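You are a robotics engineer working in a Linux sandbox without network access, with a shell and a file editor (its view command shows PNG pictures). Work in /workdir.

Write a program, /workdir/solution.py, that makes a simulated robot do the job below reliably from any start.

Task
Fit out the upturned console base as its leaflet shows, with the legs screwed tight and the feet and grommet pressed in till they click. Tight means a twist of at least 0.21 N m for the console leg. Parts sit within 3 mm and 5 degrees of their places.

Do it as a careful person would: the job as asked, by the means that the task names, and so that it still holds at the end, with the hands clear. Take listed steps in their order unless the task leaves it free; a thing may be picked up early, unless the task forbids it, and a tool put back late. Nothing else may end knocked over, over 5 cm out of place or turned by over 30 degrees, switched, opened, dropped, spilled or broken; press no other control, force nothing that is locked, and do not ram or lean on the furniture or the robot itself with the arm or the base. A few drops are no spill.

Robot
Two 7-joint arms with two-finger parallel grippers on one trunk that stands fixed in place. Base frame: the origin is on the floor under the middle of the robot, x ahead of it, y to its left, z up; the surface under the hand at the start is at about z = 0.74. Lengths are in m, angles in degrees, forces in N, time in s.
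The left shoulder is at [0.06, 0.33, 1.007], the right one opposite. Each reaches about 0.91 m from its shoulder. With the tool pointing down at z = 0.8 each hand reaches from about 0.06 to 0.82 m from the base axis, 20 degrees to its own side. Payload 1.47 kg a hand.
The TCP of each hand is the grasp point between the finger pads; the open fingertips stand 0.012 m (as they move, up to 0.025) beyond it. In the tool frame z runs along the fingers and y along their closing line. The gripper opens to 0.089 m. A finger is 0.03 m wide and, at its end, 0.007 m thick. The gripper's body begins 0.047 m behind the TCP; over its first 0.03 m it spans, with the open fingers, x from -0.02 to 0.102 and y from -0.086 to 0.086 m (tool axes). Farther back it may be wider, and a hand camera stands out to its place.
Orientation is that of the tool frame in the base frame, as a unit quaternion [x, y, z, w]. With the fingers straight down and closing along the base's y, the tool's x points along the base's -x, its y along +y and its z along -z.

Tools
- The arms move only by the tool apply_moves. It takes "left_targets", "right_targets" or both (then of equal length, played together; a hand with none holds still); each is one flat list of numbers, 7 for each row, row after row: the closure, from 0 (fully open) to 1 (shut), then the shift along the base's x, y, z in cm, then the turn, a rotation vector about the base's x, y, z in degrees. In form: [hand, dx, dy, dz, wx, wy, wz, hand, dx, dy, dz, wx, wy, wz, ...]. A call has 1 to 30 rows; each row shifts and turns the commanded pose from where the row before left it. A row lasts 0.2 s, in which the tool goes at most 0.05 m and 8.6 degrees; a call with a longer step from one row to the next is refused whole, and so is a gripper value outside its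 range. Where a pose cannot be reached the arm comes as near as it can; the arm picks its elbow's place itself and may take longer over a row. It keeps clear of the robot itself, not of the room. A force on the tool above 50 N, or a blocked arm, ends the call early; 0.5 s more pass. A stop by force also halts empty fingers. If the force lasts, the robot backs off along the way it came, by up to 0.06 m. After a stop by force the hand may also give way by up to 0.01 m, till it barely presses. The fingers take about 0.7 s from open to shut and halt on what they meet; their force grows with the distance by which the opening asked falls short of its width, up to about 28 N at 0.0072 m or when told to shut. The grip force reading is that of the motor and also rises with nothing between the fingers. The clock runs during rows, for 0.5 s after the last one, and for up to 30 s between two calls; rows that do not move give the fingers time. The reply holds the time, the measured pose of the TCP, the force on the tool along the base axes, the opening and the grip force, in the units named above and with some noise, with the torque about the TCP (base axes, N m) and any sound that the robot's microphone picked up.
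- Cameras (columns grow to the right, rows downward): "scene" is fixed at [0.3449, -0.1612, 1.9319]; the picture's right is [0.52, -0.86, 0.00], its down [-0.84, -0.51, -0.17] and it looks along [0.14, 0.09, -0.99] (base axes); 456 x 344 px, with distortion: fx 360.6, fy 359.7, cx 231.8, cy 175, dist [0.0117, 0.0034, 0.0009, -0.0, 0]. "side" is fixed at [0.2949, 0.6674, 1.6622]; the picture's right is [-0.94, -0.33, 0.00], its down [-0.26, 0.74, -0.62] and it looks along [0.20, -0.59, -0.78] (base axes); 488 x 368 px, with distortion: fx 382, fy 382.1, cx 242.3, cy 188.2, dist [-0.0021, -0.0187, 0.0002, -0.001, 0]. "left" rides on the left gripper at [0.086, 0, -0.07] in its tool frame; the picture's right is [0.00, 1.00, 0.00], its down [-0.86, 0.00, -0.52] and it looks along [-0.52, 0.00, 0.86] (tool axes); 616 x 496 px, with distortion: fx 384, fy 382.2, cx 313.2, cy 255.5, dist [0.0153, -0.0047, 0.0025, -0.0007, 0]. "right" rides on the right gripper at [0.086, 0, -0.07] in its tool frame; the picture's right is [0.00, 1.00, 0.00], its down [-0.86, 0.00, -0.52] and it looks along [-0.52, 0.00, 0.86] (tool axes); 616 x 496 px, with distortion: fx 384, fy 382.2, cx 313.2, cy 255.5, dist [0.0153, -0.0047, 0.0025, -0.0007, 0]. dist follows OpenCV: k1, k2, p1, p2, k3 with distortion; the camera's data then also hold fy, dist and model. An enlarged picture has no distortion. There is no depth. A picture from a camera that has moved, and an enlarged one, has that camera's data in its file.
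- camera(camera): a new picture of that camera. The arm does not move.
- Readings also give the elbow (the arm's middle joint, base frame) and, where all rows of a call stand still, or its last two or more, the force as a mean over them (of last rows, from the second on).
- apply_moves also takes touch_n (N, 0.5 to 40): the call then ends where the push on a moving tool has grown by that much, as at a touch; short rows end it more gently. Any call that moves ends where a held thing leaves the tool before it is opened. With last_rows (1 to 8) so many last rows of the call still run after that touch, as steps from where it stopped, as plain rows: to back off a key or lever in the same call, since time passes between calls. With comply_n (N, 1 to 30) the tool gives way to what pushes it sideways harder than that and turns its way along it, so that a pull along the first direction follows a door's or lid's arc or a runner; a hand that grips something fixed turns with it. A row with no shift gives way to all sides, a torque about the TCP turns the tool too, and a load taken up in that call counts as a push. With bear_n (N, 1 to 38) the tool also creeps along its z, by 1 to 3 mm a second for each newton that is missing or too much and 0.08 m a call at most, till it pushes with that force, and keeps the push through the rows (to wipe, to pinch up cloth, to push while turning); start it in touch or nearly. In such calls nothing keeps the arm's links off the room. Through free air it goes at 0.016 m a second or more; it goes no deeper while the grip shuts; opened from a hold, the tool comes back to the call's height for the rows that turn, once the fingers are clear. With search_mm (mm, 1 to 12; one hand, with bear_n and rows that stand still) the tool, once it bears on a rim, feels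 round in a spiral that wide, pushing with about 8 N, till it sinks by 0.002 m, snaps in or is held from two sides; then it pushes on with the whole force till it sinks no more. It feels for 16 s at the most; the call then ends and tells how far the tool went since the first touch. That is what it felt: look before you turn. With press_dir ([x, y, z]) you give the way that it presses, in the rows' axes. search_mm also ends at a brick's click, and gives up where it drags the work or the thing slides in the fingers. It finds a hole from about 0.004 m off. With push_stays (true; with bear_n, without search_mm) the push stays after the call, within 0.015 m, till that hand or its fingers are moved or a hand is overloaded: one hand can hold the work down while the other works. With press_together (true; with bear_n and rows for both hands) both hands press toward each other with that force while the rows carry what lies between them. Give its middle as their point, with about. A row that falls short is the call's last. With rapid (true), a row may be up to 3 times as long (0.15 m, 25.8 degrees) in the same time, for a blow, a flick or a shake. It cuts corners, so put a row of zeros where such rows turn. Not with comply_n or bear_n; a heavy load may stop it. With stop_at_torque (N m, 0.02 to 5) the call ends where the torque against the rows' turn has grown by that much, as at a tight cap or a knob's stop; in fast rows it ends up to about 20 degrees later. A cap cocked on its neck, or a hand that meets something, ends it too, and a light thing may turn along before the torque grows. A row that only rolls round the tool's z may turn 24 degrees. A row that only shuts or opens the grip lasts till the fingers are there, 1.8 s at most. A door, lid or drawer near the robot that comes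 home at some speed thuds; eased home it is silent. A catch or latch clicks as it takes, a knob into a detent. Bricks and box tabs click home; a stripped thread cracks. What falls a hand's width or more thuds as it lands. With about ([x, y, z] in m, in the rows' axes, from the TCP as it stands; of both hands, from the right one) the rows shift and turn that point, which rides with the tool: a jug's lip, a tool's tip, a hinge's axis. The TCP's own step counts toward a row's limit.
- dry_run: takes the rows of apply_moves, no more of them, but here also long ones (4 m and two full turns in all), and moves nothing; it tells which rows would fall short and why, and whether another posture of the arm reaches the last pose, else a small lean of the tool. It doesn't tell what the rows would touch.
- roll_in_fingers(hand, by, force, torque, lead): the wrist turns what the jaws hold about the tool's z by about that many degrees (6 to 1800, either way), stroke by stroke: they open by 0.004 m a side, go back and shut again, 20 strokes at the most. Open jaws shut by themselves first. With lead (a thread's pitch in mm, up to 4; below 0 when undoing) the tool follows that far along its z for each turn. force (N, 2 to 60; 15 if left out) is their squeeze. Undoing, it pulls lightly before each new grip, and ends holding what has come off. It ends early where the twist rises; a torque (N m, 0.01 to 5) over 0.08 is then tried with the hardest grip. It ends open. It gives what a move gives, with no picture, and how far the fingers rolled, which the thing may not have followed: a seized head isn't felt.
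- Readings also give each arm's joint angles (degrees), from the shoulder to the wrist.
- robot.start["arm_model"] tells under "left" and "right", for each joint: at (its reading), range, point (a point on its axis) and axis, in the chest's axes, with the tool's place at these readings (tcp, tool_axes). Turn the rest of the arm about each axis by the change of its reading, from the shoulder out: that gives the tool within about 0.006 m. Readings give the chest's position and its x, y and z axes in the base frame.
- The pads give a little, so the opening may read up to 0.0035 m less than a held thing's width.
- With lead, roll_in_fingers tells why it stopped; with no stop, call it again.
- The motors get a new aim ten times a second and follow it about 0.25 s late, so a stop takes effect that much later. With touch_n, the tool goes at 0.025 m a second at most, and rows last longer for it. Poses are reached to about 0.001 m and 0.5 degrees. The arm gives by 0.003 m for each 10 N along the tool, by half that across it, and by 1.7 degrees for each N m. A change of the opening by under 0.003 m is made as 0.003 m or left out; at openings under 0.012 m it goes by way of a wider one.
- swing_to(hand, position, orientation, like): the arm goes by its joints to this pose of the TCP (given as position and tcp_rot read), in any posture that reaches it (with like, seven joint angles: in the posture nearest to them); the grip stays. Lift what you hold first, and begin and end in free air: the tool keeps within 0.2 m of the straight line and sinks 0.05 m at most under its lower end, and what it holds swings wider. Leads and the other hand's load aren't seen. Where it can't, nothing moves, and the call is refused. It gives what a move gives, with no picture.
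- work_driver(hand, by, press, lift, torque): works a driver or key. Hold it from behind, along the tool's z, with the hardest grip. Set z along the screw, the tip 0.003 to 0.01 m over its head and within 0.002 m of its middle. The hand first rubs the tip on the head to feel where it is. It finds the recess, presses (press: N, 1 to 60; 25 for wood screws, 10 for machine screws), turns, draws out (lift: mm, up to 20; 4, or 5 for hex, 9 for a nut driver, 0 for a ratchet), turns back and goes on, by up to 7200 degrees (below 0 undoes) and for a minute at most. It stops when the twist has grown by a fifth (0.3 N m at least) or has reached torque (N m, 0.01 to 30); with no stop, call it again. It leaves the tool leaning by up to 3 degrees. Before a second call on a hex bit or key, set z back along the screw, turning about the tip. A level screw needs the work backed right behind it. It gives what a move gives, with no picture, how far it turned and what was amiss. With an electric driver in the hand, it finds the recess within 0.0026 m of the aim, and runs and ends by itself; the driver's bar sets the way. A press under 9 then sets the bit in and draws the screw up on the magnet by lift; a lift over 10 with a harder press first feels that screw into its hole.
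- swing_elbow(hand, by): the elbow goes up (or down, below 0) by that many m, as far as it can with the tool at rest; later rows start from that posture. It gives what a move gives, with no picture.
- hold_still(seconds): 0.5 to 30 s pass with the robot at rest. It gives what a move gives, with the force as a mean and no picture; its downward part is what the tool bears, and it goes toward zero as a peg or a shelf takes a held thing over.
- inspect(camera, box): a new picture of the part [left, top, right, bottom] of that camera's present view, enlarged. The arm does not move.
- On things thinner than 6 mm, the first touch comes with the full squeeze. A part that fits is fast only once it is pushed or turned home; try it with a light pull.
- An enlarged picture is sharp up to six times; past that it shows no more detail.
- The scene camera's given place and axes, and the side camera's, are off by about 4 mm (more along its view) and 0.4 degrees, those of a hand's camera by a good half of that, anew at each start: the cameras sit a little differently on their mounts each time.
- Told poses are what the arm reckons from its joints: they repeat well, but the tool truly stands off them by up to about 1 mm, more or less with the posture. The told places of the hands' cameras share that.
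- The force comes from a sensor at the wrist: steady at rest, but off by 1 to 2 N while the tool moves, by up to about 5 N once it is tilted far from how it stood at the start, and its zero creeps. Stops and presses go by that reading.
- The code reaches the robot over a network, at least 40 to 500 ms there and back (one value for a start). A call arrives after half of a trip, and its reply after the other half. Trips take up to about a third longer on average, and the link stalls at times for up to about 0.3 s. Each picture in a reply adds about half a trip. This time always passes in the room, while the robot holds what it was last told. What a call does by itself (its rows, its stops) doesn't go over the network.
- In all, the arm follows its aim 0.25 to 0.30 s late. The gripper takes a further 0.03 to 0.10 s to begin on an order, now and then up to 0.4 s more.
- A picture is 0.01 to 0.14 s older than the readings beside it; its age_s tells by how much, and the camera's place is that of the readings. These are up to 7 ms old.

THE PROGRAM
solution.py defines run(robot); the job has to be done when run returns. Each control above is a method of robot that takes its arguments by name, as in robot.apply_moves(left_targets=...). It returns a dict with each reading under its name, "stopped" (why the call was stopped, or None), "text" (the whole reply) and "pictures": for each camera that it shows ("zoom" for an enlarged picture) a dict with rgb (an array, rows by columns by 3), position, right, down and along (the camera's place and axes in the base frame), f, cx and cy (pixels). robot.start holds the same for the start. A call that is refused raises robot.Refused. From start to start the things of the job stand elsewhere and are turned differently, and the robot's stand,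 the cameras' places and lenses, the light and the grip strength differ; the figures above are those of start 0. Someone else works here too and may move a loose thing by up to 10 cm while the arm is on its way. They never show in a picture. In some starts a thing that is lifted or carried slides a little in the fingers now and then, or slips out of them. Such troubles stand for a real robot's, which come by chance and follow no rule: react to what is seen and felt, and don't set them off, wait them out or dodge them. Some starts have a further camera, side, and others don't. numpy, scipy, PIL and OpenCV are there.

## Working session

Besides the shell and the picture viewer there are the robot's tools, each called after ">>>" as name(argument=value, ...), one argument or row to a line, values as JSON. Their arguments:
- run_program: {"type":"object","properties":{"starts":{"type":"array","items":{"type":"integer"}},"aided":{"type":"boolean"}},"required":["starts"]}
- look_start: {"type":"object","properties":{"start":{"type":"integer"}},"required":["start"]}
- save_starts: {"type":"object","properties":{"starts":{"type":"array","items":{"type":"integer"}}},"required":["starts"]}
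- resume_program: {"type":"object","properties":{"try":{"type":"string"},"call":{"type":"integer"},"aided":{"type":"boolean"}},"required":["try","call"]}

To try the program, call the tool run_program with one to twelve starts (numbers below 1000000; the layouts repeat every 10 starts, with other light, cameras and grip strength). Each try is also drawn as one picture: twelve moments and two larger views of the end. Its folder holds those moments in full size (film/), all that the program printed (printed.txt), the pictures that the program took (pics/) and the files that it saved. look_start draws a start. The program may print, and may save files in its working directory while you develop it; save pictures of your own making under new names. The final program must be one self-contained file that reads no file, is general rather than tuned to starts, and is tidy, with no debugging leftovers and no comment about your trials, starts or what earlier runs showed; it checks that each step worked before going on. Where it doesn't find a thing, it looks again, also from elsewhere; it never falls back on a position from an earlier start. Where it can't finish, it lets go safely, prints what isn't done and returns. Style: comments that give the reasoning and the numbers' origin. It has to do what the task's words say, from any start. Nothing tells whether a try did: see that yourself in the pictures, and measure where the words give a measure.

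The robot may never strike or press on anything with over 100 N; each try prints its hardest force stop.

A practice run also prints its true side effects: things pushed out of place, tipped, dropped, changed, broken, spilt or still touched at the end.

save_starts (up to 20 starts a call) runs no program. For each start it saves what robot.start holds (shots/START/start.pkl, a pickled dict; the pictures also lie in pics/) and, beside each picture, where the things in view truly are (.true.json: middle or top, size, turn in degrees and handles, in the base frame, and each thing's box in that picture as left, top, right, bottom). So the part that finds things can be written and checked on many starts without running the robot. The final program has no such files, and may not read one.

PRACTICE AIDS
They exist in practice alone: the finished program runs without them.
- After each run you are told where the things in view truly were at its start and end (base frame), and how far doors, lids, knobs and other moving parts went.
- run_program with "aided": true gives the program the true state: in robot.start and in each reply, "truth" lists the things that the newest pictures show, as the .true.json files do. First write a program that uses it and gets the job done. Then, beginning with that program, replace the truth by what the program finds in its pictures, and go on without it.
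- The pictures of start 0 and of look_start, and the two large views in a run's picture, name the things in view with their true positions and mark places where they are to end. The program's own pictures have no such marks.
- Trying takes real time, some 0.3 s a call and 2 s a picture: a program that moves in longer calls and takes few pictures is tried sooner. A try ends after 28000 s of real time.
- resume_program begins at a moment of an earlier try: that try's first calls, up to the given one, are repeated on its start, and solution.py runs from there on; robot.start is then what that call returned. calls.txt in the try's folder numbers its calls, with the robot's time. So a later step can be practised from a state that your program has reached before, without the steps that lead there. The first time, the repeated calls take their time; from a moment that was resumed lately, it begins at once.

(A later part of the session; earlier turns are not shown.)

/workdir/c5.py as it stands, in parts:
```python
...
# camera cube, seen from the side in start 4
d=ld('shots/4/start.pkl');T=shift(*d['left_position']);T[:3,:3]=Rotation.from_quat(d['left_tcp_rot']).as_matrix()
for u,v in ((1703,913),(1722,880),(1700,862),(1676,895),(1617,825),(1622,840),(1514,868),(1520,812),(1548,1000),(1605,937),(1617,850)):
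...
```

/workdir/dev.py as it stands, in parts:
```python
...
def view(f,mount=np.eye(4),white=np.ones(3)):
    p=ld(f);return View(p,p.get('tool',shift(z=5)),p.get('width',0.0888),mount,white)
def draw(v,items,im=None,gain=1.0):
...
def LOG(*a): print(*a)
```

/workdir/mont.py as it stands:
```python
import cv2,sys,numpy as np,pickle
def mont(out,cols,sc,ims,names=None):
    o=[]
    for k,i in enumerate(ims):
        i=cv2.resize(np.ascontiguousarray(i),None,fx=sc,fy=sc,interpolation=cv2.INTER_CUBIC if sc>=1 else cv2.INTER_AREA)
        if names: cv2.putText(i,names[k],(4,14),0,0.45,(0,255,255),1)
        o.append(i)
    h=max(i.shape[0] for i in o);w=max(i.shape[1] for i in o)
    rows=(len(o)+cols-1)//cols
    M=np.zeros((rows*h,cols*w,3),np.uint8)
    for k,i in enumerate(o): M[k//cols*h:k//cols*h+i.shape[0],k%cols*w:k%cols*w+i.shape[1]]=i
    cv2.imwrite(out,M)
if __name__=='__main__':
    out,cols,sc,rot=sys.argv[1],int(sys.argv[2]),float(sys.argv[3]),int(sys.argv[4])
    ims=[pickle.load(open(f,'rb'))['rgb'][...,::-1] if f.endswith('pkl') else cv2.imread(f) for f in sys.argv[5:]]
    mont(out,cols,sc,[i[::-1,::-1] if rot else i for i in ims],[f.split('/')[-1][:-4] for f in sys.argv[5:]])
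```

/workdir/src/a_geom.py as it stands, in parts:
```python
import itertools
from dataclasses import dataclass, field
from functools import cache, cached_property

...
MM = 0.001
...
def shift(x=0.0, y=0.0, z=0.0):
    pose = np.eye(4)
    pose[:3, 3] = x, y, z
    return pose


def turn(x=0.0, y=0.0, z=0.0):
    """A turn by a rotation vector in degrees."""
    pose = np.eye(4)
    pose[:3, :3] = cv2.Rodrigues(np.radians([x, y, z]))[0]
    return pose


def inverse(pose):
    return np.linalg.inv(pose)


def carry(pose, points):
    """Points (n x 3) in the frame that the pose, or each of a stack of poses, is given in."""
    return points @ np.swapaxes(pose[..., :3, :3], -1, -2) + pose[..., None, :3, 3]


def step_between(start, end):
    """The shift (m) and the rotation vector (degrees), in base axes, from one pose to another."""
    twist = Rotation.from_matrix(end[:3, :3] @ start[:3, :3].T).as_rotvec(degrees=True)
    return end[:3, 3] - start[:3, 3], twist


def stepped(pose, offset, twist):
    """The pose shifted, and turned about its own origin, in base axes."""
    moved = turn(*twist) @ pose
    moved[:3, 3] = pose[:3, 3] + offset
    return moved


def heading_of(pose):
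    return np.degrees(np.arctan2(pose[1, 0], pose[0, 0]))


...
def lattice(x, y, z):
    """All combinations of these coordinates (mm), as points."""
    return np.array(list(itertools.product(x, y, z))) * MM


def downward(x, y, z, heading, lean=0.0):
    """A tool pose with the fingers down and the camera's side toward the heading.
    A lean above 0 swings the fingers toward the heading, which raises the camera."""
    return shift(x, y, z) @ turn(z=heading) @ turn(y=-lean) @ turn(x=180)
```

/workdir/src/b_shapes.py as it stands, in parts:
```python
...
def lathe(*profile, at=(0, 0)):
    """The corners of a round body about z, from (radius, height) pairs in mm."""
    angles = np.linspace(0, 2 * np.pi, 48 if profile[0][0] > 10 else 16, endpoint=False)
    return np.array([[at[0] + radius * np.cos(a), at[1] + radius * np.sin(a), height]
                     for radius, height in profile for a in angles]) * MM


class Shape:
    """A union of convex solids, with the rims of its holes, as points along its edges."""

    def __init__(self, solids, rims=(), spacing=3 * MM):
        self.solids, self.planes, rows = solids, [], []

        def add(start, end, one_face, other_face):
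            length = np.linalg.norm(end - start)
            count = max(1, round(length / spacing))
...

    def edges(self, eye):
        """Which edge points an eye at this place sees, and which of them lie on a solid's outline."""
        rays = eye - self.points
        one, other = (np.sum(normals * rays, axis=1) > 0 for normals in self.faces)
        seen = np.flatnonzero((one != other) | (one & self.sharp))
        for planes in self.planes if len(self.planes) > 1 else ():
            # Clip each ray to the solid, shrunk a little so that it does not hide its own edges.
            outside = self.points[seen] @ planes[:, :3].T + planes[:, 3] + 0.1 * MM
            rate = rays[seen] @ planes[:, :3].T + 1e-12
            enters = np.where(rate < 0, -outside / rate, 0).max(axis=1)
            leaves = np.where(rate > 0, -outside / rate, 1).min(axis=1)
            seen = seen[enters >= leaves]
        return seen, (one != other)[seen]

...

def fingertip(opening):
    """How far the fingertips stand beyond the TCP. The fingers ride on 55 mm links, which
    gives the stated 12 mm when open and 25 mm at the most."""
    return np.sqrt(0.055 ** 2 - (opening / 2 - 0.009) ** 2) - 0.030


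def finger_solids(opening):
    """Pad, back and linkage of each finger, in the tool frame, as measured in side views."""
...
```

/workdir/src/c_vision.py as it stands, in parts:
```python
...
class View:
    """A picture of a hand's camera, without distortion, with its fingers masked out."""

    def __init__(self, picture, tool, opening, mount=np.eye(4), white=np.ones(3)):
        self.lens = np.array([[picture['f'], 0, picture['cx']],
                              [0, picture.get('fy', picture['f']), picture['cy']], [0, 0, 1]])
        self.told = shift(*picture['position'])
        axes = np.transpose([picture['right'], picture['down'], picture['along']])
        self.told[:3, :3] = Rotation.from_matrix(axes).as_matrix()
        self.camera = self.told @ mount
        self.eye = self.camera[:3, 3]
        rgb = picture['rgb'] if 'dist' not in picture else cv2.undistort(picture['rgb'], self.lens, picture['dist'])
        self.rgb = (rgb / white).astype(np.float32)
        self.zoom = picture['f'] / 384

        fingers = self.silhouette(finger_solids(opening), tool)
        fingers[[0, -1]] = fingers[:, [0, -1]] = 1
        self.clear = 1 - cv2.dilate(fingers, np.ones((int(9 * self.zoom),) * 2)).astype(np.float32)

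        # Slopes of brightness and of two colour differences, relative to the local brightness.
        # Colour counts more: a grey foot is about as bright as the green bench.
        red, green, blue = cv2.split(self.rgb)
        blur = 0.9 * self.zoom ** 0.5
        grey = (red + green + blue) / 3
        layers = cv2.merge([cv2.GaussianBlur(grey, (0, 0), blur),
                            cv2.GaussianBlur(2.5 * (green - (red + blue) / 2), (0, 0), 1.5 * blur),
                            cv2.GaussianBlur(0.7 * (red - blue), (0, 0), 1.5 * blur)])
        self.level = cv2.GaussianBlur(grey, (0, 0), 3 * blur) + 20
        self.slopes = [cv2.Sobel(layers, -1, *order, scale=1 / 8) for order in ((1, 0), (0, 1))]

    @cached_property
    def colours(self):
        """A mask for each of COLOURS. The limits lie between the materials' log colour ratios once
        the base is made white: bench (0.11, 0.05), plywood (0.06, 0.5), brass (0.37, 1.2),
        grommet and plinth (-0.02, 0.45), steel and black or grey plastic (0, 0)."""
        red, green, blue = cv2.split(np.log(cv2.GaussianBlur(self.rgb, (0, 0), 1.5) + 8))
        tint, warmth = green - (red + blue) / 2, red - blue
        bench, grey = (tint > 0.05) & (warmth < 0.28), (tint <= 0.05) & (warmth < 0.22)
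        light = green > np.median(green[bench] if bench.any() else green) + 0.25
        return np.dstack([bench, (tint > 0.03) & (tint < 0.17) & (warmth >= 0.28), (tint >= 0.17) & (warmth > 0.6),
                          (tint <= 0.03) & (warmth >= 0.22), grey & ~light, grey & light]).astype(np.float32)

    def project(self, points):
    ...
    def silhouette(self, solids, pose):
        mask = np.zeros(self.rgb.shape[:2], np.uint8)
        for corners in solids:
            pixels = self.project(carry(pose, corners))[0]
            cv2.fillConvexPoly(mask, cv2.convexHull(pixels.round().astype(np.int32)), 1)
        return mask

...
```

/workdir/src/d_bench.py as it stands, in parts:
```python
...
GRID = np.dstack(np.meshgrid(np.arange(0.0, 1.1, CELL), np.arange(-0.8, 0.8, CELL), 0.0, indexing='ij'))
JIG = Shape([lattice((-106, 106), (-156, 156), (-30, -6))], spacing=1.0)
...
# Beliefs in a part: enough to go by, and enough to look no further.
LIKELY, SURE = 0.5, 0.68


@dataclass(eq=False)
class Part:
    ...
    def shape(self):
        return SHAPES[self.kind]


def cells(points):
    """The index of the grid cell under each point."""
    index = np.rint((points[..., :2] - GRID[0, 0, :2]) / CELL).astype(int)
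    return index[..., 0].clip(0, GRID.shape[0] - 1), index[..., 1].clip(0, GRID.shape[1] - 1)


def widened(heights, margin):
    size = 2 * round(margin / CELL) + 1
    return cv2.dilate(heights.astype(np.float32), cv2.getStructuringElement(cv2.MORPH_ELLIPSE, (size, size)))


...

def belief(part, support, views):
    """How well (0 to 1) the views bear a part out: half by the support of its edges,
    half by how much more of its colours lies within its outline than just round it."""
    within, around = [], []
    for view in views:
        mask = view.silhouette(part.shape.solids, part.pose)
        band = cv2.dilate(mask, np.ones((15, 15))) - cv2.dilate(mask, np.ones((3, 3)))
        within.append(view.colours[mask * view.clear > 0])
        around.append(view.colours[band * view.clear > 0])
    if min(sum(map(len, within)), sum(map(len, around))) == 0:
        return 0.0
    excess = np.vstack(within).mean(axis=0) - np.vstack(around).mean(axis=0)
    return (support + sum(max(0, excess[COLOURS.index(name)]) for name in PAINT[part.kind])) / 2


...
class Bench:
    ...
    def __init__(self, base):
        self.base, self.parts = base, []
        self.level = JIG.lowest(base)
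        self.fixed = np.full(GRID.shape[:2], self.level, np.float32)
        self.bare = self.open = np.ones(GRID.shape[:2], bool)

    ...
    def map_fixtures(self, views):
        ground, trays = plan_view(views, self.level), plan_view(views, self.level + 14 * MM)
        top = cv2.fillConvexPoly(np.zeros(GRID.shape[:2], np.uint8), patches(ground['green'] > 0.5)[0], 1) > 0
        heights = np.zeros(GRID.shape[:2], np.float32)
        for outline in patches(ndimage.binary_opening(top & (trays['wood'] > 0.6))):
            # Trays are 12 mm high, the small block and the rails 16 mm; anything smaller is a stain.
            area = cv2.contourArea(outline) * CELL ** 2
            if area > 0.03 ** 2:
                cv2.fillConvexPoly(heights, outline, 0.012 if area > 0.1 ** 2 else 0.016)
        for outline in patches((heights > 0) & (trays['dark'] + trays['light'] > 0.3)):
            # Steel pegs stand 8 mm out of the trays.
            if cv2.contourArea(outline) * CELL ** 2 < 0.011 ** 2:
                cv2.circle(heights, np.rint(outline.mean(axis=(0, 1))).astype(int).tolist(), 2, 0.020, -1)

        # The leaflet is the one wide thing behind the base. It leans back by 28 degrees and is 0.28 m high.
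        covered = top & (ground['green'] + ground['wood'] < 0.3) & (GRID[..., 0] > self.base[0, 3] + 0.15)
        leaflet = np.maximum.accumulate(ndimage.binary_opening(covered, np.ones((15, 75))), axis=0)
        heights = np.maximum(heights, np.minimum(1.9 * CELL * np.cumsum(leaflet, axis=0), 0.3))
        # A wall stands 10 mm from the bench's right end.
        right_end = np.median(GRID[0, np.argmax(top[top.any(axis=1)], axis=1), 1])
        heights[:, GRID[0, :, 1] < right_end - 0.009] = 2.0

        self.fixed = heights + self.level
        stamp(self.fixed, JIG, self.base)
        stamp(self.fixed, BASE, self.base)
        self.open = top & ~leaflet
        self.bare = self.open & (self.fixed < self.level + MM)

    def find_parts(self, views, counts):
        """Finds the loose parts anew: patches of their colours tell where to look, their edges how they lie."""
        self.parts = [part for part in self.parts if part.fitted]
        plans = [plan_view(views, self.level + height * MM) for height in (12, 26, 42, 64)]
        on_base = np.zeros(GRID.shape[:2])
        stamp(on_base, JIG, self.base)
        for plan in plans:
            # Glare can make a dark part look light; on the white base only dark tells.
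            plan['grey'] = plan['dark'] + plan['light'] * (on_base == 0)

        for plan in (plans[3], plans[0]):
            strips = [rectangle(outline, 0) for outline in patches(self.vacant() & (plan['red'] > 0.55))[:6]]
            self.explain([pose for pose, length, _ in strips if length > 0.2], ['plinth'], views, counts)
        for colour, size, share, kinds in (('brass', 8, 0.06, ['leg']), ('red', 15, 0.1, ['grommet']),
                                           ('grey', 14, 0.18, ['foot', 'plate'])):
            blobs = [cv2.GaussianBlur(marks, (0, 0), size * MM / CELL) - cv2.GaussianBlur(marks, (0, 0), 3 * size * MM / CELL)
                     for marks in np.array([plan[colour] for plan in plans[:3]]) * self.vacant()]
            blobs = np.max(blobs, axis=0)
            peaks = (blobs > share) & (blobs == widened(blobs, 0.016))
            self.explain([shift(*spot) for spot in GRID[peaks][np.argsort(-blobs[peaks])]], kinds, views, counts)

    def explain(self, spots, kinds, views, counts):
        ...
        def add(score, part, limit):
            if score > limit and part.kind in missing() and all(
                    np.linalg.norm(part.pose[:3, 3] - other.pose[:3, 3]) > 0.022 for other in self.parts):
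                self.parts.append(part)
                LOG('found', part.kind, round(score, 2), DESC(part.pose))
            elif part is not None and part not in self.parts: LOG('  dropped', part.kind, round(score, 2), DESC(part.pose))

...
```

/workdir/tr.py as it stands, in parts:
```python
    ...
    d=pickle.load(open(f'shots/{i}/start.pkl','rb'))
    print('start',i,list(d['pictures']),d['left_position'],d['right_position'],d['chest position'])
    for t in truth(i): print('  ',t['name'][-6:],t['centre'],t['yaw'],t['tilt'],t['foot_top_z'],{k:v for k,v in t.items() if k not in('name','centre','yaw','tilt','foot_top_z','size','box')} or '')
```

```bash
cd /workdir; python3 - <<'E'
s=open('src/d_bench.py').read()
s=s.replace("LIKELY, SURE = 0.5, 0.68","LIKELY, SURE = 0.45, 0.63")
s=s.replace("""            elif part is not None and part not in self.parts: LOG(""","""            elif limit == LIKELY and score > 0.38 and part not in self.parts: LOG(""")
s=s.replace("self.open = top & ~leaflet","self.open = widened(~top | leaflet, 8 * MM) == 0")
s=s.replace("GRID[peaks][np.argsort(-blobs[peaks])]]","GRID[peaks][np.argsort(-blobs[peaks])[:12]]]")
s=s.replace('''        right_end = np.median(GRID[0, np.argmax(top[top.any(axis=1)], axis=1), 1])
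        heights[:, GRID[0, :, 1] < right_end - 0.009] = 2.0
''','''        self.wall = np.median(GRID[0, np.argmax(top[top.any(axis=1)], axis=1), 1]) - 0.010
        heights[:, GRID[0, :, 1] < self.wall] = 2.0
''')
s=s.replace("self.level = JIG.lowest(base)","self.level, self.wall = JIG.lowest(base), -np.inf")
s=s.replace('''def belief(''','''def headroom(heights, poses, points):
    """For each pose, how far the points that it carries stay above a height map."""
    def lowest(poses, points):
        placed = carry(poses, points)
        return (placed[..., 2] - heights[cells(placed)]).min(axis=1)

    poses = np.reshape(poses, (-1, 4, 4))
    room = lowest(poses, points[::13])
    # Only poses that a few of the points have not ruled out are worth all of them.
    for batch in np.array_split(np.flatnonzero(room > 0), 1 + len(poses) // 200):
        room[batch] = lowest(poses[batch], points)
    return room


def belief(''')
s=s.replace("band = cv2.dilate(mask, np.ones((15, 15))) - cv2.dilate(mask, np.ones((3, 3)))","band = cv2.dilate(mask, np.ones((round(15 * view.zoom),) * 2)) - cv2.dilate(mask, np.ones((3, 3)))")
open('src/d_bench.py','w').write(s)

s=open('src/c_vision.py').read()
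s=s.replace('''with its fingers masked out."""

    def __init__(self, picture, tool, opening, mount=np.eye(4), white=np.ones(3)):''','''with the fingers masked out."""

    def __init__(self, picture, fingers, mount, white):''')
s=s.replace('''        fingers = self.silhouette(finger_solids(opening), tool)
        fingers[[0, -1]] = fingers[:, [0, -1]] = 1
        self.clear = 1 - cv2.dilate(fingers,''','''        hidden = self.silhouette(fingers, np.eye(4))
        hidden[[0, -1]] = hidden[:, [0, -1]] = 1
        self.clear = 1 - cv2.dilate(hidden,''')
s=s.replace('''        light = green > np.median(green[bench] if bench.any() else green) + 0.25
''','''        # Light is told from dark by the bench or, where that is out of view, by the white base.
        light = green > (np.median(green[bench]) + 0.25 if bench.mean() > 0.05 else np.percentile(green, 90) - 0.45)
''')
s=s.replace('''        self.told = shift(*picture['position'])
        axes = np.transpose([picture['right'], picture['down'], picture['along']])
        self.told[:3, :3] = Rotation.from_matrix(axes).as_matrix()
''','''        self.told = frame(picture['position'], [picture['right'], picture['down'], picture['along']])
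''')
open('src/c_vision.py','w').write(s)

s=open('src/a_geom.py').read()
s=s.replace('''def inverse(''','''def frame(origin, axes):
    """The pose with this origin and these x, y and z axes, which may be rounded."""
    return shift(*origin) @ turn(*Rotation.from_matrix(np.transpose(axes)).as_rotvec(degrees=True))


def inverse(''').replace("dataclass, field","dataclass").replace("import itertools\n","import itertools\nimport time\n")
a=s.index("def stepped(");b=s.index("def heading_of");s=s[:a]+s[b:]
open('src/a_geom.py','w').write(s)

s=open('src/b_shapes.py').read()
a=s.index("def fingertip(");fing=s[a:];s=s[:a]
s=s.replace('''class Shape:''','''def skin(solids, spacing):
    """Points all over the surfaces of convex solids, about this far apart."""
    points = []
    for corners in solids:
        for triangle in corners[ConvexHull(corners).simplices]:
            steps = int(np.ptp(triangle, axis=0).max() / spacing) + 1
            shares = [(a, b, steps - a - b) for a in range(steps + 1) for b in range(steps + 1 - a)]
            points.append(shares @ triangle / steps)
    points = np.vstack(list(solids) + points)
    return points[np.unique(np.rint(points / spacing), axis=0, return_index=True)[1]]


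class Shape:''')
s=s.replace('''    def edges(self, eye):''','''    @cached_property
    def surface(self):
        return skin(self.solids, 6 * MM)

    def edges(self, eye):''')
open('src/b_shapes.py','w').write(s)
open('src/e_hand.py','w').write('''# ---------------------------------------------------------------- the hand and its grips

WIDEST = 0.0888
# The gripper's body, the box on its back, the camera on its strut and the wrist, each about 3 mm oversize.
PALM = [np.vstack([lattice((-21, 21), (-54, 54), [-46]), lattice((-39, 39), (-52, 52), [-150])]),
        lattice((-58, -33), (-18, 18), (-118, -72)),
        np.vstack([lattice([x], (-17, 17), [z]) for x, z in ((99, -59), (112, -83), (30, -130), (30, -108), (71, -76))]),
        lathe((42, -288), (50, -150))]


'''+fing+'''@cache
def hand_points(millimetres):
    """Points all over the hand at this opening."""
    return np.vstack([skin(finger_solids(millimetres * MM), 4 * MM), skin(PALM, 11 * MM)])


@dataclass(eq=False)
class Grip:
    tool: np.ndarray  # the tool's pose in the part's frame
    width: int  # mm between the pads
    opening: int  # mm between the pads on the way in
    bite: float  # mm that the tips pass the middle of what they pinch
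    pitch: int  # degrees between the fingers and the way down into the part's seat
    fitting: bool  # whether the part can go into its seat in this grip


ROUND, ALONG, ACROSS = range(-180, 180, 15), (0, 180), (90, 270)
# Where each kind can be pinched: width, places (x, z), headings, pitches and bites. The first row is
# the grip that it is fitted in: straight from above, with the tips 1.5 mm or more clear of what they would meet.
PINCHES = {
    'grommet': [(44, [(0, 6.5)], ROUND, [0], [2.5]),
                (44, [(0, 6.5)], ROUND, ROUND, [3, 7, 12])],
    'plate': [(28, [(0, 6)], ROUND, [0], [3]),
              (38, [(0, -1)], ALONG, ROUND, [-3, 0, 3, 6, 10]),
              (62, [(0, -1)], ACROSS, ROUND, [-3, 0, 3, 6, 10])],
    'leg': [(32, [(0, 18)], ROUND, [0], [4, 8, 13]),
            (32, [(0, 14), (0, 3), (0, -12)], ROUND, ROUND, [3, 7, 12])],
    'plinth': [(12, [(-30, 20), (30, 20)], ALONG, [0], [8, 14]),
               (12, [(-30, 20), (30, 20)], ALONG, [-20, 20], [8]),
               (12, [(-30, -20), (30, -20)], ALONG, [180], [4, 12])],
    'foot': [(42, [(0, 5)], ROUND, [0], [2.5, 4, 8, 12]),
             (42, [(0, 5)], ROUND, ROUND, [3, 7, 12])],
}


@cache
def grips_for(kind):
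    return [Grip(downward(x * MM, 0, z * MM, heading, pitch) @ shift(z=bite * MM - fingertip(width * MM)),
                 width, width + play, bite, pitch, row == 0)
            for row, (width, *choices) in enumerate(PINCHES[kind])
            for (x, z), heading, pitch, bite, play in itertools.product(*choices, (10, 22))
            if bite > 0 or 30 <= abs(pitch) <= 150]


def second_grips(kind, hold, width):
    """The fitting grips that the other hand can take while one holds the part, the deepest first."""
    holder = [ConvexHull(corners).equations
              for corners in PALM + finger_solids(width * MM) + finger_solids((width + 12) * MM)]
    free = []
    for grip in grips_for(kind):
        if grip.fitting and grip.opening - grip.width < 15:
            points = carry(inverse(hold) @ grip.tool, hand_points(grip.opening)[::2])
            if all((points @ planes[:, :3].T + planes[:, 3]).max(axis=1).min() > 3 * MM for planes in holder):
                free.append(grip)
    return sorted(free, key=lambda grip: -grip.bite)


''')
s=open('dev.py').read()
s=s.replace("return View(p,p.get('tool',shift(z=5)),p.get('width',0.0888),mount,white)","return View(p,p['fingers'],p['mount'],p['white']) if 'fingers' in p else View(p,[carry(p.get('tool',shift(z=5)),c) for c in finger_solids(p.get('width',0.0888))],mount,white)")
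open('dev.py','w').write(s)
E
cat > src/f_arm.py <<'E'
# ---------------------------------------------------------------- the arms

class Trouble(Exception):
    """A step went wrong in a way that a new look and a new try may mend."""


class Arm:
    def __init__(self, robot, name):
        self.robot, self.name, self.side = robot, name, 1 if name == 'left' else -1
        self.reply, self.closure, self.sounds = robot.start, 0.0, ''
        # What calibration finds: the camera's seat and colour cast, and the base as this arm reckons it.
        self.mount, self.white, self.base = np.eye(4), np.ones(3), None
        # The part in the fingers, and the tool's pose in that part's frame.
        self.part = self.hold = None

        model, chest = robot.start['arm_model'][name], frame(robot.start['chest position'], robot.start['chest axes'])
        self.zero, self.range = np.array(model['at']), np.array(model['range'])
        self.points = carry(chest, np.array(model['point']))
        self.axes = np.array(model['axis']) @ chest[:3, :3].T
        self.axes /= np.linalg.norm(self.axes, axis=1, keepdims=True)
        self.home = chest @ frame(model['tcp'], model['tool_axes'])
        # Parked, the hand is above all that stands on the bench and out of the other arm's way.
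        self.parked = downward(0.40, self.side * 0.33, 1.05, 0)

    def chain(self, angles):
        """For rows of joint angles: the tool's poses, and a point on each joint's axis and that axis."""
        pose = np.tile(np.eye(4), (len(angles), 1, 1))
        points, axes = [], []
        for point, axis, change in zip(self.points, self.axes, np.radians(angles - self.zero).T):
            points.append(pose[:, :3, :3] @ point + pose[:, :3, 3])
            axes.append(pose[:, :3, :3] @ axis)
            joint = np.tile(np.eye(4), (len(angles), 1, 1))
            joint[:, :3, :3] = Rotation.from_rotvec(np.outer(change, axis)).as_matrix()
            joint[:, :3, 3] = point - joint[:, :3, :3] @ point
            pose = pose @ joint
        return pose @ self.home, np.stack(points, 1), np.stack(axes, 1)

    def solve(self, poses, angles):
        """Joint angles near the given ones that reach the poses, and whether they do. The third joint stays."""
        angles, used = np.array(angles, float), [0, 1, 3, 4, 5]
        for _ in range(14):
            tool, points, axes = self.chain(angles)
            error = np.c_[poses[:, :3, 3] - tool[:, :3, 3], 0.25 * (poses[:, :3, 2] - tool[:, :3, 2])]
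            slopes = np.concatenate([np.cross(axes, tool[:, None, :3, 3] - points),
                                     0.25 * np.cross(axes, tool[:, None, :3, 2])], 2)[:, used]
            change = np.linalg.solve(slopes @ slopes.transpose(0, 2, 1) + 2e-5 * np.eye(5), slopes @ error[..., None])
            change = np.degrees(change[..., 0])
            angles[:, used] += change / np.maximum(1, np.abs(change).max(1, keepdims=True) / 25)
        tool, points, axes = self.chain(angles)
        across = np.sum(np.cross(tool[:, :3, 0], poses[:, :3, 0]) * axes[:, 6], 1)
        roll = np.degrees(np.arctan2(across, np.sum(tool[:, :3, 0] * poses[:, :3, 0], 1)))
        angles[:, 6] = (angles[:, 6] + roll + 180) % 360 - 180
        inside = np.all((angles > self.range[:, 0] + 3) & (angles < self.range[:, 1] - 3), 1)
        return angles, inside & (np.linalg.norm(error, axis=1) < 0.5 * MM)

    def wall_gap(self, angles, bench):
        """How far elbow, forearm and wrist stay from the wall, as balls on the arm's outer side."""
        _, points, axes = self.chain(angles)
        elbow, wrist = points[:, 3], points[:, 4]
        balls = [(elbow + self.side * 0.085 * axes[:, 3], 0.06), (wrist + self.side * 0.04 * axes[:, 5], 0.045),
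                 (0.8 * wrist + 0.2 * elbow + self.side * 0.07 * axes[:, 5], 0.04), (wrist, 0.055)]
        return np.min([middle[:, 1] - radius for middle, radius in balls], axis=0) - bench.wall

    def postures(self, poses, bench):
        """Joint angles for working at each of these poses, and the strain of that: infinite where the arm can't."""
        poses = np.reshape(poses, (-1, 4, 4))
        angles, strain = np.zeros((len(poses), 7)), np.full(len(poses), np.inf)
        wrists = poses[:, :3, 3] - 0.247 * poses[:, :3, 2]
        # Past this line the arm would come near the other, parked one.
        todo = np.flatnonzero(np.minimum(self.side * wrists[:, 1], self.side * poses[:, 1, 3]) > -0.14)
        for swivel in (0, -35, 35):
            if len(todo) == 0:
                break
            reach = wrists[todo] - self.points[1]
            guess = np.tile([0.0, 15, swivel, 100, 0, 65, 0], (len(todo), 1))
            guess[:, 0] = np.degrees(np.arctan2(reach[:, 1], reach[:, 0])) * self.axes[0, 2] - swivel
            found, reached = self.solve(poses[todo], guess)
            # Short straight moves from there need room at each joint's ends, a bent elbow and a bent wrist.
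            reached &= np.all((found > self.range[:, 0] + 14) & (found < self.range[:, 1] - 14), axis=1)
            reached &= (found[:, 3] > 44) & (found[:, 5] > 12)
            clear = self.wall_gap(found, bench) > 0.015
            cost = np.abs(found[:, 4]) / 90 + np.abs(found[:, 6]) / 180 + 20 / found[:, 5] + 60 / found[:, 3]
            angles[todo], strain[todo] = found, np.where(reached & clear, cost, np.inf)
            todo = todo[reached & ~clear]
        return angles, strain

    def read(self, what):
        return np.array(self.reply[f'{self.name}_{what}'])

    @property
    def pose(self):
        return frame(self.read('position'), Rotation.from_quat(self.read('tcp_rot')).as_matrix().T)

    @property
    def opening(self):
        return float(self.read('grip_width'))

    def body(self):
        """Points all over the hand and what it holds, in the tool frame."""
        points = hand_points(round(self.opening / MM))
        return np.vstack([points, carry(inverse(self.hold), self.part.shape.surface)]) if self.part else points

    def fingers(self):
        return [carry(self.pose, corners) for corners in finger_solids(self.opening)]

    def call(self, control, may_stop=False, **arguments):
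        """Runs a control, notes what was heard, and tells whether it was stopped."""
        self.reply = control(**arguments)
        self.sounds += ''.join(line for line in self.reply['text'].splitlines() if line.startswith('heard'))
        LOGCALL(self, control, arguments)
        # The thinnest thing that is gripped is 12 mm.
        if self.part and (self.opening < 6 * MM or 'left the' in (self.reply['stopped'] or '')):
            kind, self.part = self.part.kind, None
            raise Trouble(f'the {kind} slipped out of the {self.name} hand')
        if self.reply['stopped'] and not may_stop:
            raise Trouble(self.reply['stopped'])
        return bool(self.reply['stopped'])

    def rows(self, steps, **options):
        """Plays steps (m and degrees, base axes), each as one row; a guarded or bearing call may stop early."""
        for first in range(0, len(steps), 30):
            rows = [[self.closure, *(100 * step[:3]), *step[3:]] for step in np.array(steps[first:first + 30], float)]
            if self.call(self.robot.apply_moves, bool(options), **{f'{self.name}_targets': np.ravel(rows).tolist()}, **options):
                return True
        return False

    def move(self, goal, speed=0.12, **options):
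        """Goes straight to the goal."""
        offset, twist = step_between(self.pose, goal)
        count = int(np.ceil(max(np.linalg.norm(offset) / (0.2 * speed), np.linalg.norm(twist) / 8) - 0.005))
        return self.rows([np.r_[offset, twist] / count for _ in range(count)], **options)

    def bear(self, newtons, seconds, **options):
        """Pushes along the tool with this force."""
        self.rows([np.zeros(6)] * round(seconds / 0.2), bear_n=newtons, **options)

    def jaws(self, opening):
        closure = float(np.clip(1 - opening / WIDEST, 0, 1))
        if closure != self.closure:
            self.closure = closure
            self.rows([np.zeros(6)])

    def swing_to(self, pose, angles):
        self.call(self.robot.swing_to, hand=self.name, position=pose[:3, 3].tolist(),
                  orientation=Rotation.from_matrix(pose[:3, :3]).as_quat().tolist(), like=angles.tolist())

    def travel(self, goal, bench):
        """Goes up into free air, swings over, and comes straight down to the goal."""
        # Free air begins above the height of a plinth board, wherever someone may have put one.
        relief = np.maximum(bench.relief(), bench.level + 0.062)
        near, far, body = widened(relief, 0.01), widened(relief, 0.024), self.body()

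        def in_the_clear(pose, room):
            while (found := headroom(far, pose, body)[0]) < room - 1e-4:
                # Only the wall is too high to rise above.
                pose = (shift(y=0.01) if found < -0.5 else shift(z=room - found)) @ pose
            return pose

        def swing(pose, angles, splits):
            way = np.linspace(self.read('joint angles'), angles, 25)
            path = self.chain(way)[0]
            bow = np.linalg.norm(path[:, :3, 3] - np.linspace(path[0, :3, 3], path[-1, :3, 3], 25), axis=1).max()
            sag = min(path[0, 2, 3], path[-1, 2, 3]) - path[:, 2, 3].min()
            gaps = self.wall_gap(way, bench)
            # swing_to itself allows a bow of 0.2 m and a sag of 0.05 m.
            if bow < 0.17 and sag < 0.04 and headroom(near, path, body).min() > 0.004 and gaps.min() >= min(gaps[0], gaps[-1], 0.008):
                return self.swing_to(pose, angles)
            if splits == 0:
                raise Trouble(f'the {self.name} arm finds no free way')
            via = in_the_clear(path[12], 0.03)
            options, reached = self.solve(np.array([via] * 3), way[12] + np.outer([0, -20, 20], [-1, 0, 1, 0, 0, 0, 0]))
            swing(via, options[np.argmax(np.minimum(self.wall_gap(options, bench), 0.015) + reached)], splits - 1)
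            swing(pose, angles, splits - 1)

        angles, strain = self.postures(goal, bench)
        if not np.isfinite(strain[0]):
            raise Trouble(f'the {self.name} arm does not reach {goal[:3, 3].round(3)}')
        if np.abs(goal - self.pose).max() > 0.01:
            over = in_the_clear(goal, 0.015)
            self.move(in_the_clear(self.pose, 0.015))
            swing(over, self.solve(over[None], angles)[0][0], 4)
            if over is not goal:
                self.move(goal)

    def look(self, at=None, hidden=()):
        """A view of the hand's camera; enlarged round these points, if any are given."""
        # A picture is up to 0.14 s older than the pose that comes with it.
        time.sleep(0.2)
        if at is None:
            self.reply = self.robot.camera(camera=self.name)
        else:
            lens = self.robot.start['pictures'][self.name]
            local = carry(inverse(self.pose @ CAMERA), at)
            pixels = local[:, :2] / np.maximum(local[:, 2:], 0.01) * lens['f'] + [lens['cx'], lens['cy']]
            size = np.array(lens['rgb'].shape[1::-1])
            half = size / 2 * np.clip(np.max((np.ptp(pixels, axis=0) + 80) / size), 0.3, 1)
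            middle = np.clip((pixels.min(axis=0) + pixels.max(axis=0)) / 2, half, size - half)
            self.reply = self.robot.inspect(camera=self.name, box=np.r_[middle - half, middle + half].astype(int).tolist())
        picture, = self.reply['pictures'].values()
        LOGPIC(self, picture, self.fingers() + list(hidden))
        return View(picture, self.fingers() + list(hidden), self.mount, self.white)


E
python3 - <<'E'
s=open('/workdir/src/e_hand.py').read()
s=s.replace("WIDEST = 0.0888\n","WIDEST = 0.0888\nCAMERA = frame([0.086, 0, -0.07], [[0, 1, 0], [-0.86, 0, -0.52], [-0.52, 0, 0.86]])\n")
open('/workdir/src/e_hand.py','w').write(s)
import pickle
for i in (0,10,6,16,1,11,3,13):
    d=pickle.load(open(f'/workdir/shots/{i}/start.pkl','rb'));print(i,d['left_position'],d['right_position'],d['right_joint angles'])
E
```

```text
0 [0.3889, 0.0442, 1.0695] [0.4607, -0.4012, 1.0777] [-60.9, -20.0, 42.3, 113.0, 13.4, 82.4, 157.8]
10 [0.3895, 0.0423, 1.102] [0.3987, -0.2347, 1.0674] [50.1, -28.5, -26.6, 124.0, -12.5, 81.9, -151.9]
6 [0.4532, 0.0932, 1.0469] [0.441, -0.3018, 1.024] [-64.7, -37.1, 53.8, 124.7, 29.5, 80.7, 157.6]
16 [0.4448, 0.1274, 1.0108] [0.4981, -0.3074, 1.0286] [-92.1, -47.8, 68.4, 111.9, 43.6, 90.1, 147.5]
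1 [0.4609, 0.0445, 1.0204] [0.4357, -0.2485, 1.1009] [84.7, -35.7, -51.2, 111.5, -27.1, 92.4, -141.7]
11 [0.4604, 0.044, 1.0155] [0.4782, -0.3321, 1.0131] [72.3, -27.8, -61.2, 120.3, -25.0, 75.4, -159.1]
3 [0.4311, 0.1677, 1.0239] [0.4307, -0.1688, 1.0018] [82.7, -23.6, -51.5, 124.9, -19.3, 71.4, -140.0]
13 [0.4339, 0.1617, 1.0093] [0.4051, -0.2239, 1.093] [55.9, -26.8, -29.6, 118.0, -12.9, 85.9, -150.0]
```

```bash
cd /workdir; ls; wc -l src/*; cat src/a_geom.py src/b_shapes.py
```

```text
ba.py
c1.py
c2.py
c3.py
c4.py
c5.py
c6.py
c7.py
dev.py
lib0.py
mont.py
ov_arm.py
pics
runs
shots
solution.py
src
start0
t1.py
t2.py
t3.py
t4.py
t5.py
t6.py
tr.py
v
   70 src/a_geom.py
   94 src/arm0.py
   95 src/b_shapes.py
  175 src/c_vision.py
  229 src/d_bench.py
   86 src/e_hand.py
  203 src/f_arm.py
  952 total
import itertools
import time
from dataclasses import dataclass
from functools import cache, cached_property

import cv2
import numpy as np
from scipy import ndimage
from scipy.optimize import least_squares
from scipy.spatial import ConvexHull
from scipy.spatial.transform import Rotation

MM = 0.001
UP = np.array([0.0, 0.0, 1.0])


# ---------------------------------------------------------------- poses (4 x 4 matrices)

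def shift(x=0.0, y=0.0, z=0.0):
    pose = np.eye(4)
    pose[:3, 3] = x, y, z
    return pose


def turn(x=0.0, y=0.0, z=0.0):
    """A turn by a rotation vector in degrees."""
    pose = np.eye(4)
    pose[:3, :3] = cv2.Rodrigues(np.radians([x, y, z]))[0]
    return pose


def frame(origin, axes):
    """The pose with this origin and these x, y and z axes, which may be rounded."""
    return shift(*origin) @ turn(*Rotation.from_matrix(np.transpose(axes)).as_rotvec(degrees=True))


def inverse(pose):
    return np.linalg.inv(pose)


def carry(pose, points):
    """Points (n x 3) in the frame that the pose, or each of a stack of poses, is given in."""
    return points @ np.swapaxes(pose[..., :3, :3], -1, -2) + pose[..., None, :3, 3]


def step_between(start, end):
    """The shift (m) and the rotation vector (degrees), in base axes, from one pose to another."""
    twist = Rotation.from_matrix(end[:3, :3] @ start[:3, :3].T).as_rotvec(degrees=True)
    return end[:3, 3] - start[:3, 3], twist


def heading_of(pose):
    return np.degrees(np.arctan2(pose[1, 0], pose[0, 0]))


def tilt_of(pose):
    return np.degrees(np.arccos(np.clip(pose[..., 2, 2], -1, 1)))


def lattice(x, y, z):
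    """All combinations of these coordinates (mm), as points."""
    return np.array(list(itertools.product(x, y, z))) * MM


def downward(x, y, z, heading, lean=0.0):
    """A tool pose with the fingers down and the camera's side toward the heading.
    A lean above 0 swings the fingers toward the heading, which raises the camera."""
    return shift(x, y, z) @ turn(z=heading) @ turn(y=-lean) @ turn(x=180)


# ---------------------------------------------------------------- shapes

def lathe(*profile, at=(0, 0)):
    """The corners of a round body about z, from (radius, height) pairs in mm."""
    angles = np.linspace(0, 2 * np.pi, 48 if profile[0][0] > 10 else 16, endpoint=False)
    return np.array([[at[0] + radius * np.cos(a), at[1] + radius * np.sin(a), height]
                     for radius, height in profile for a in angles]) * MM


def skin(solids, spacing):
    """Points all over the surfaces of convex solids, about this far apart."""
    points = []
    for corners in solids:
        for triangle in corners[ConvexHull(corners).simplices]:
            steps = int(np.ptp(triangle, axis=0).max() / spacing) + 1
            shares = [(a, b, steps - a - b) for a in range(steps + 1) for b in range(steps + 1 - a)]
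            points.append(shares @ triangle / steps)
    points = np.vstack(list(solids) + points)
    return points[np.unique(np.rint(points / spacing), axis=0, return_index=True)[1]]


class Shape:
    """A union of convex solids, with the rims of its holes, as points along its edges."""

    def __init__(self, solids, rims=(), spacing=3 * MM):
        self.solids, self.planes, rows = solids, [], []

        def add(start, end, one_face, other_face):
            length = np.linalg.norm(end - start)
            count = max(1, round(length / spacing))
            for share in (np.arange(count) + 0.5) / count:
                rows.append([start + share * (end - start), (end - start) / length, one_face, other_face])

        for corners in solids:
            hull = ConvexHull(corners)
            self.planes.append(np.unique(hull.equations.round(6), axis=0))
            for face, neighbours in enumerate(hull.neighbors):
                for opposite, other in enumerate(neighbours):
                    normals = hull.equations[[face, other], :3]
                    if other > face and normals[0] @ normals[1] < 0.9999:
                        add(*corners[np.delete(hull.simplices[face], opposite)], *normals)
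        for rim, facing in rims:
            for start, end in zip(rim, np.roll(rim, 1, axis=0)):
                add(start, end, facing * UP, facing * UP / 2)
        self.points, self.tangents, *self.faces = np.swapaxes(rows, 0, 1)
        self.sharp = np.sum(self.faces[0] * self.faces[1], axis=1) < 0.6
        self.corners = np.vstack(solids)

    @cached_property
    def surface(self):
        return skin(self.solids, 6 * MM)

    def edges(self, eye):
        """Which edge points an eye at this place sees, and which of them lie on a solid's outline."""
        rays = eye - self.points
        one, other = (np.sum(normals * rays, axis=1) > 0 for normals in self.faces)
        seen = np.flatnonzero((one != other) | (one & self.sharp))
        for planes in self.planes if len(self.planes) > 1 else ():
            # Clip each ray to the solid, shrunk a little so that it does not hide its own edges.
            outside = self.points[seen] @ planes[:, :3].T + planes[:, 3] + 0.1 * MM
            rate = rays[seen] @ planes[:, :3].T + 1e-12
            enters = np.where(rate < 0, -outside / rate, 0).max(axis=1)
            leaves = np.where(rate > 0, -outside / rate, 1).min(axis=1)
            seen = seen[enters >= leaves]
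        return seen, (one != other)[seen]

    def lowest(self, pose):
        return carry(pose, self.corners)[:, 2].min()

    def resting(self, pose, height):
        """The pose, raised or lowered till the shape rests on a level at that height."""
        return shift(z=height - self.lowest(pose)) @ pose


STUDS = [(x, y) for x in (45, -45) for y in (95, -95)]
BASE = Shape([lattice((-90, 90), (-140, 140), (-0.2, 0))] + [lathe((4, 0), (4, 24), at=stud) for stud in STUDS],
             [(lathe((18.2, 0)), 1)]
             + [(lathe((3.3, 0), at=(x, y + side)), 1) for x, y in STUDS for side in (-22, 22)], spacing=6 * MM)
SHAPES = {
    'grommet': Shape([lathe((22, 2), (22, 11)), lathe((16, -11), (18, -9), (18, 2))],
                     [(lathe((14, 11)), 1), (lathe((14, -11)), -1)]),
    'plate': Shape([lattice((-31, 31), (-19, 19), (-3.5, 1.5)), lathe((14, 1.5), (14, 10.5))]
                   + [lathe((2, -10.5), (3, -9.5), (3, -3.5), at=(x, 0)) for x in (-22, 22)],
                   [(lathe((4.4, 10.5)), 1), (lathe((4.4, -3.5)), -1)]),
    'leg': Shape([lathe((16, -30), (16, -18)), lathe((16, -18), (16, 27), (13, 30))],
                 [(lathe((4.3, -30)), -1), (lathe((8.2, 30)), 1)]),
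    'plinth': Shape([lattice((-135, 135), (-6, 6), (-31, 31))]
                    + [lathe((20.5, -8), (20.5, 2), at=(x, 37.5)) for x in (-95, 95)]
                    + [lattice((x - 8, x + 8), (6, 18.5), (-8, 2)) for x in (-95, 95)]
                    + [lattice((x - 15, x + 15), (6, 7.5), (-16, 10)) for x in (-95, 95)],
                    [(lathe((16.5, 5 * up - 3), at=(x, 37.5)), up) for x in (-95, 95) for up in (1, -1)], spacing=6 * MM),
    'foot': Shape([lathe((21, -1), (21, 9), (19, 11)), lathe((7, -11), (8, -10), (8, -1))]),
}
```

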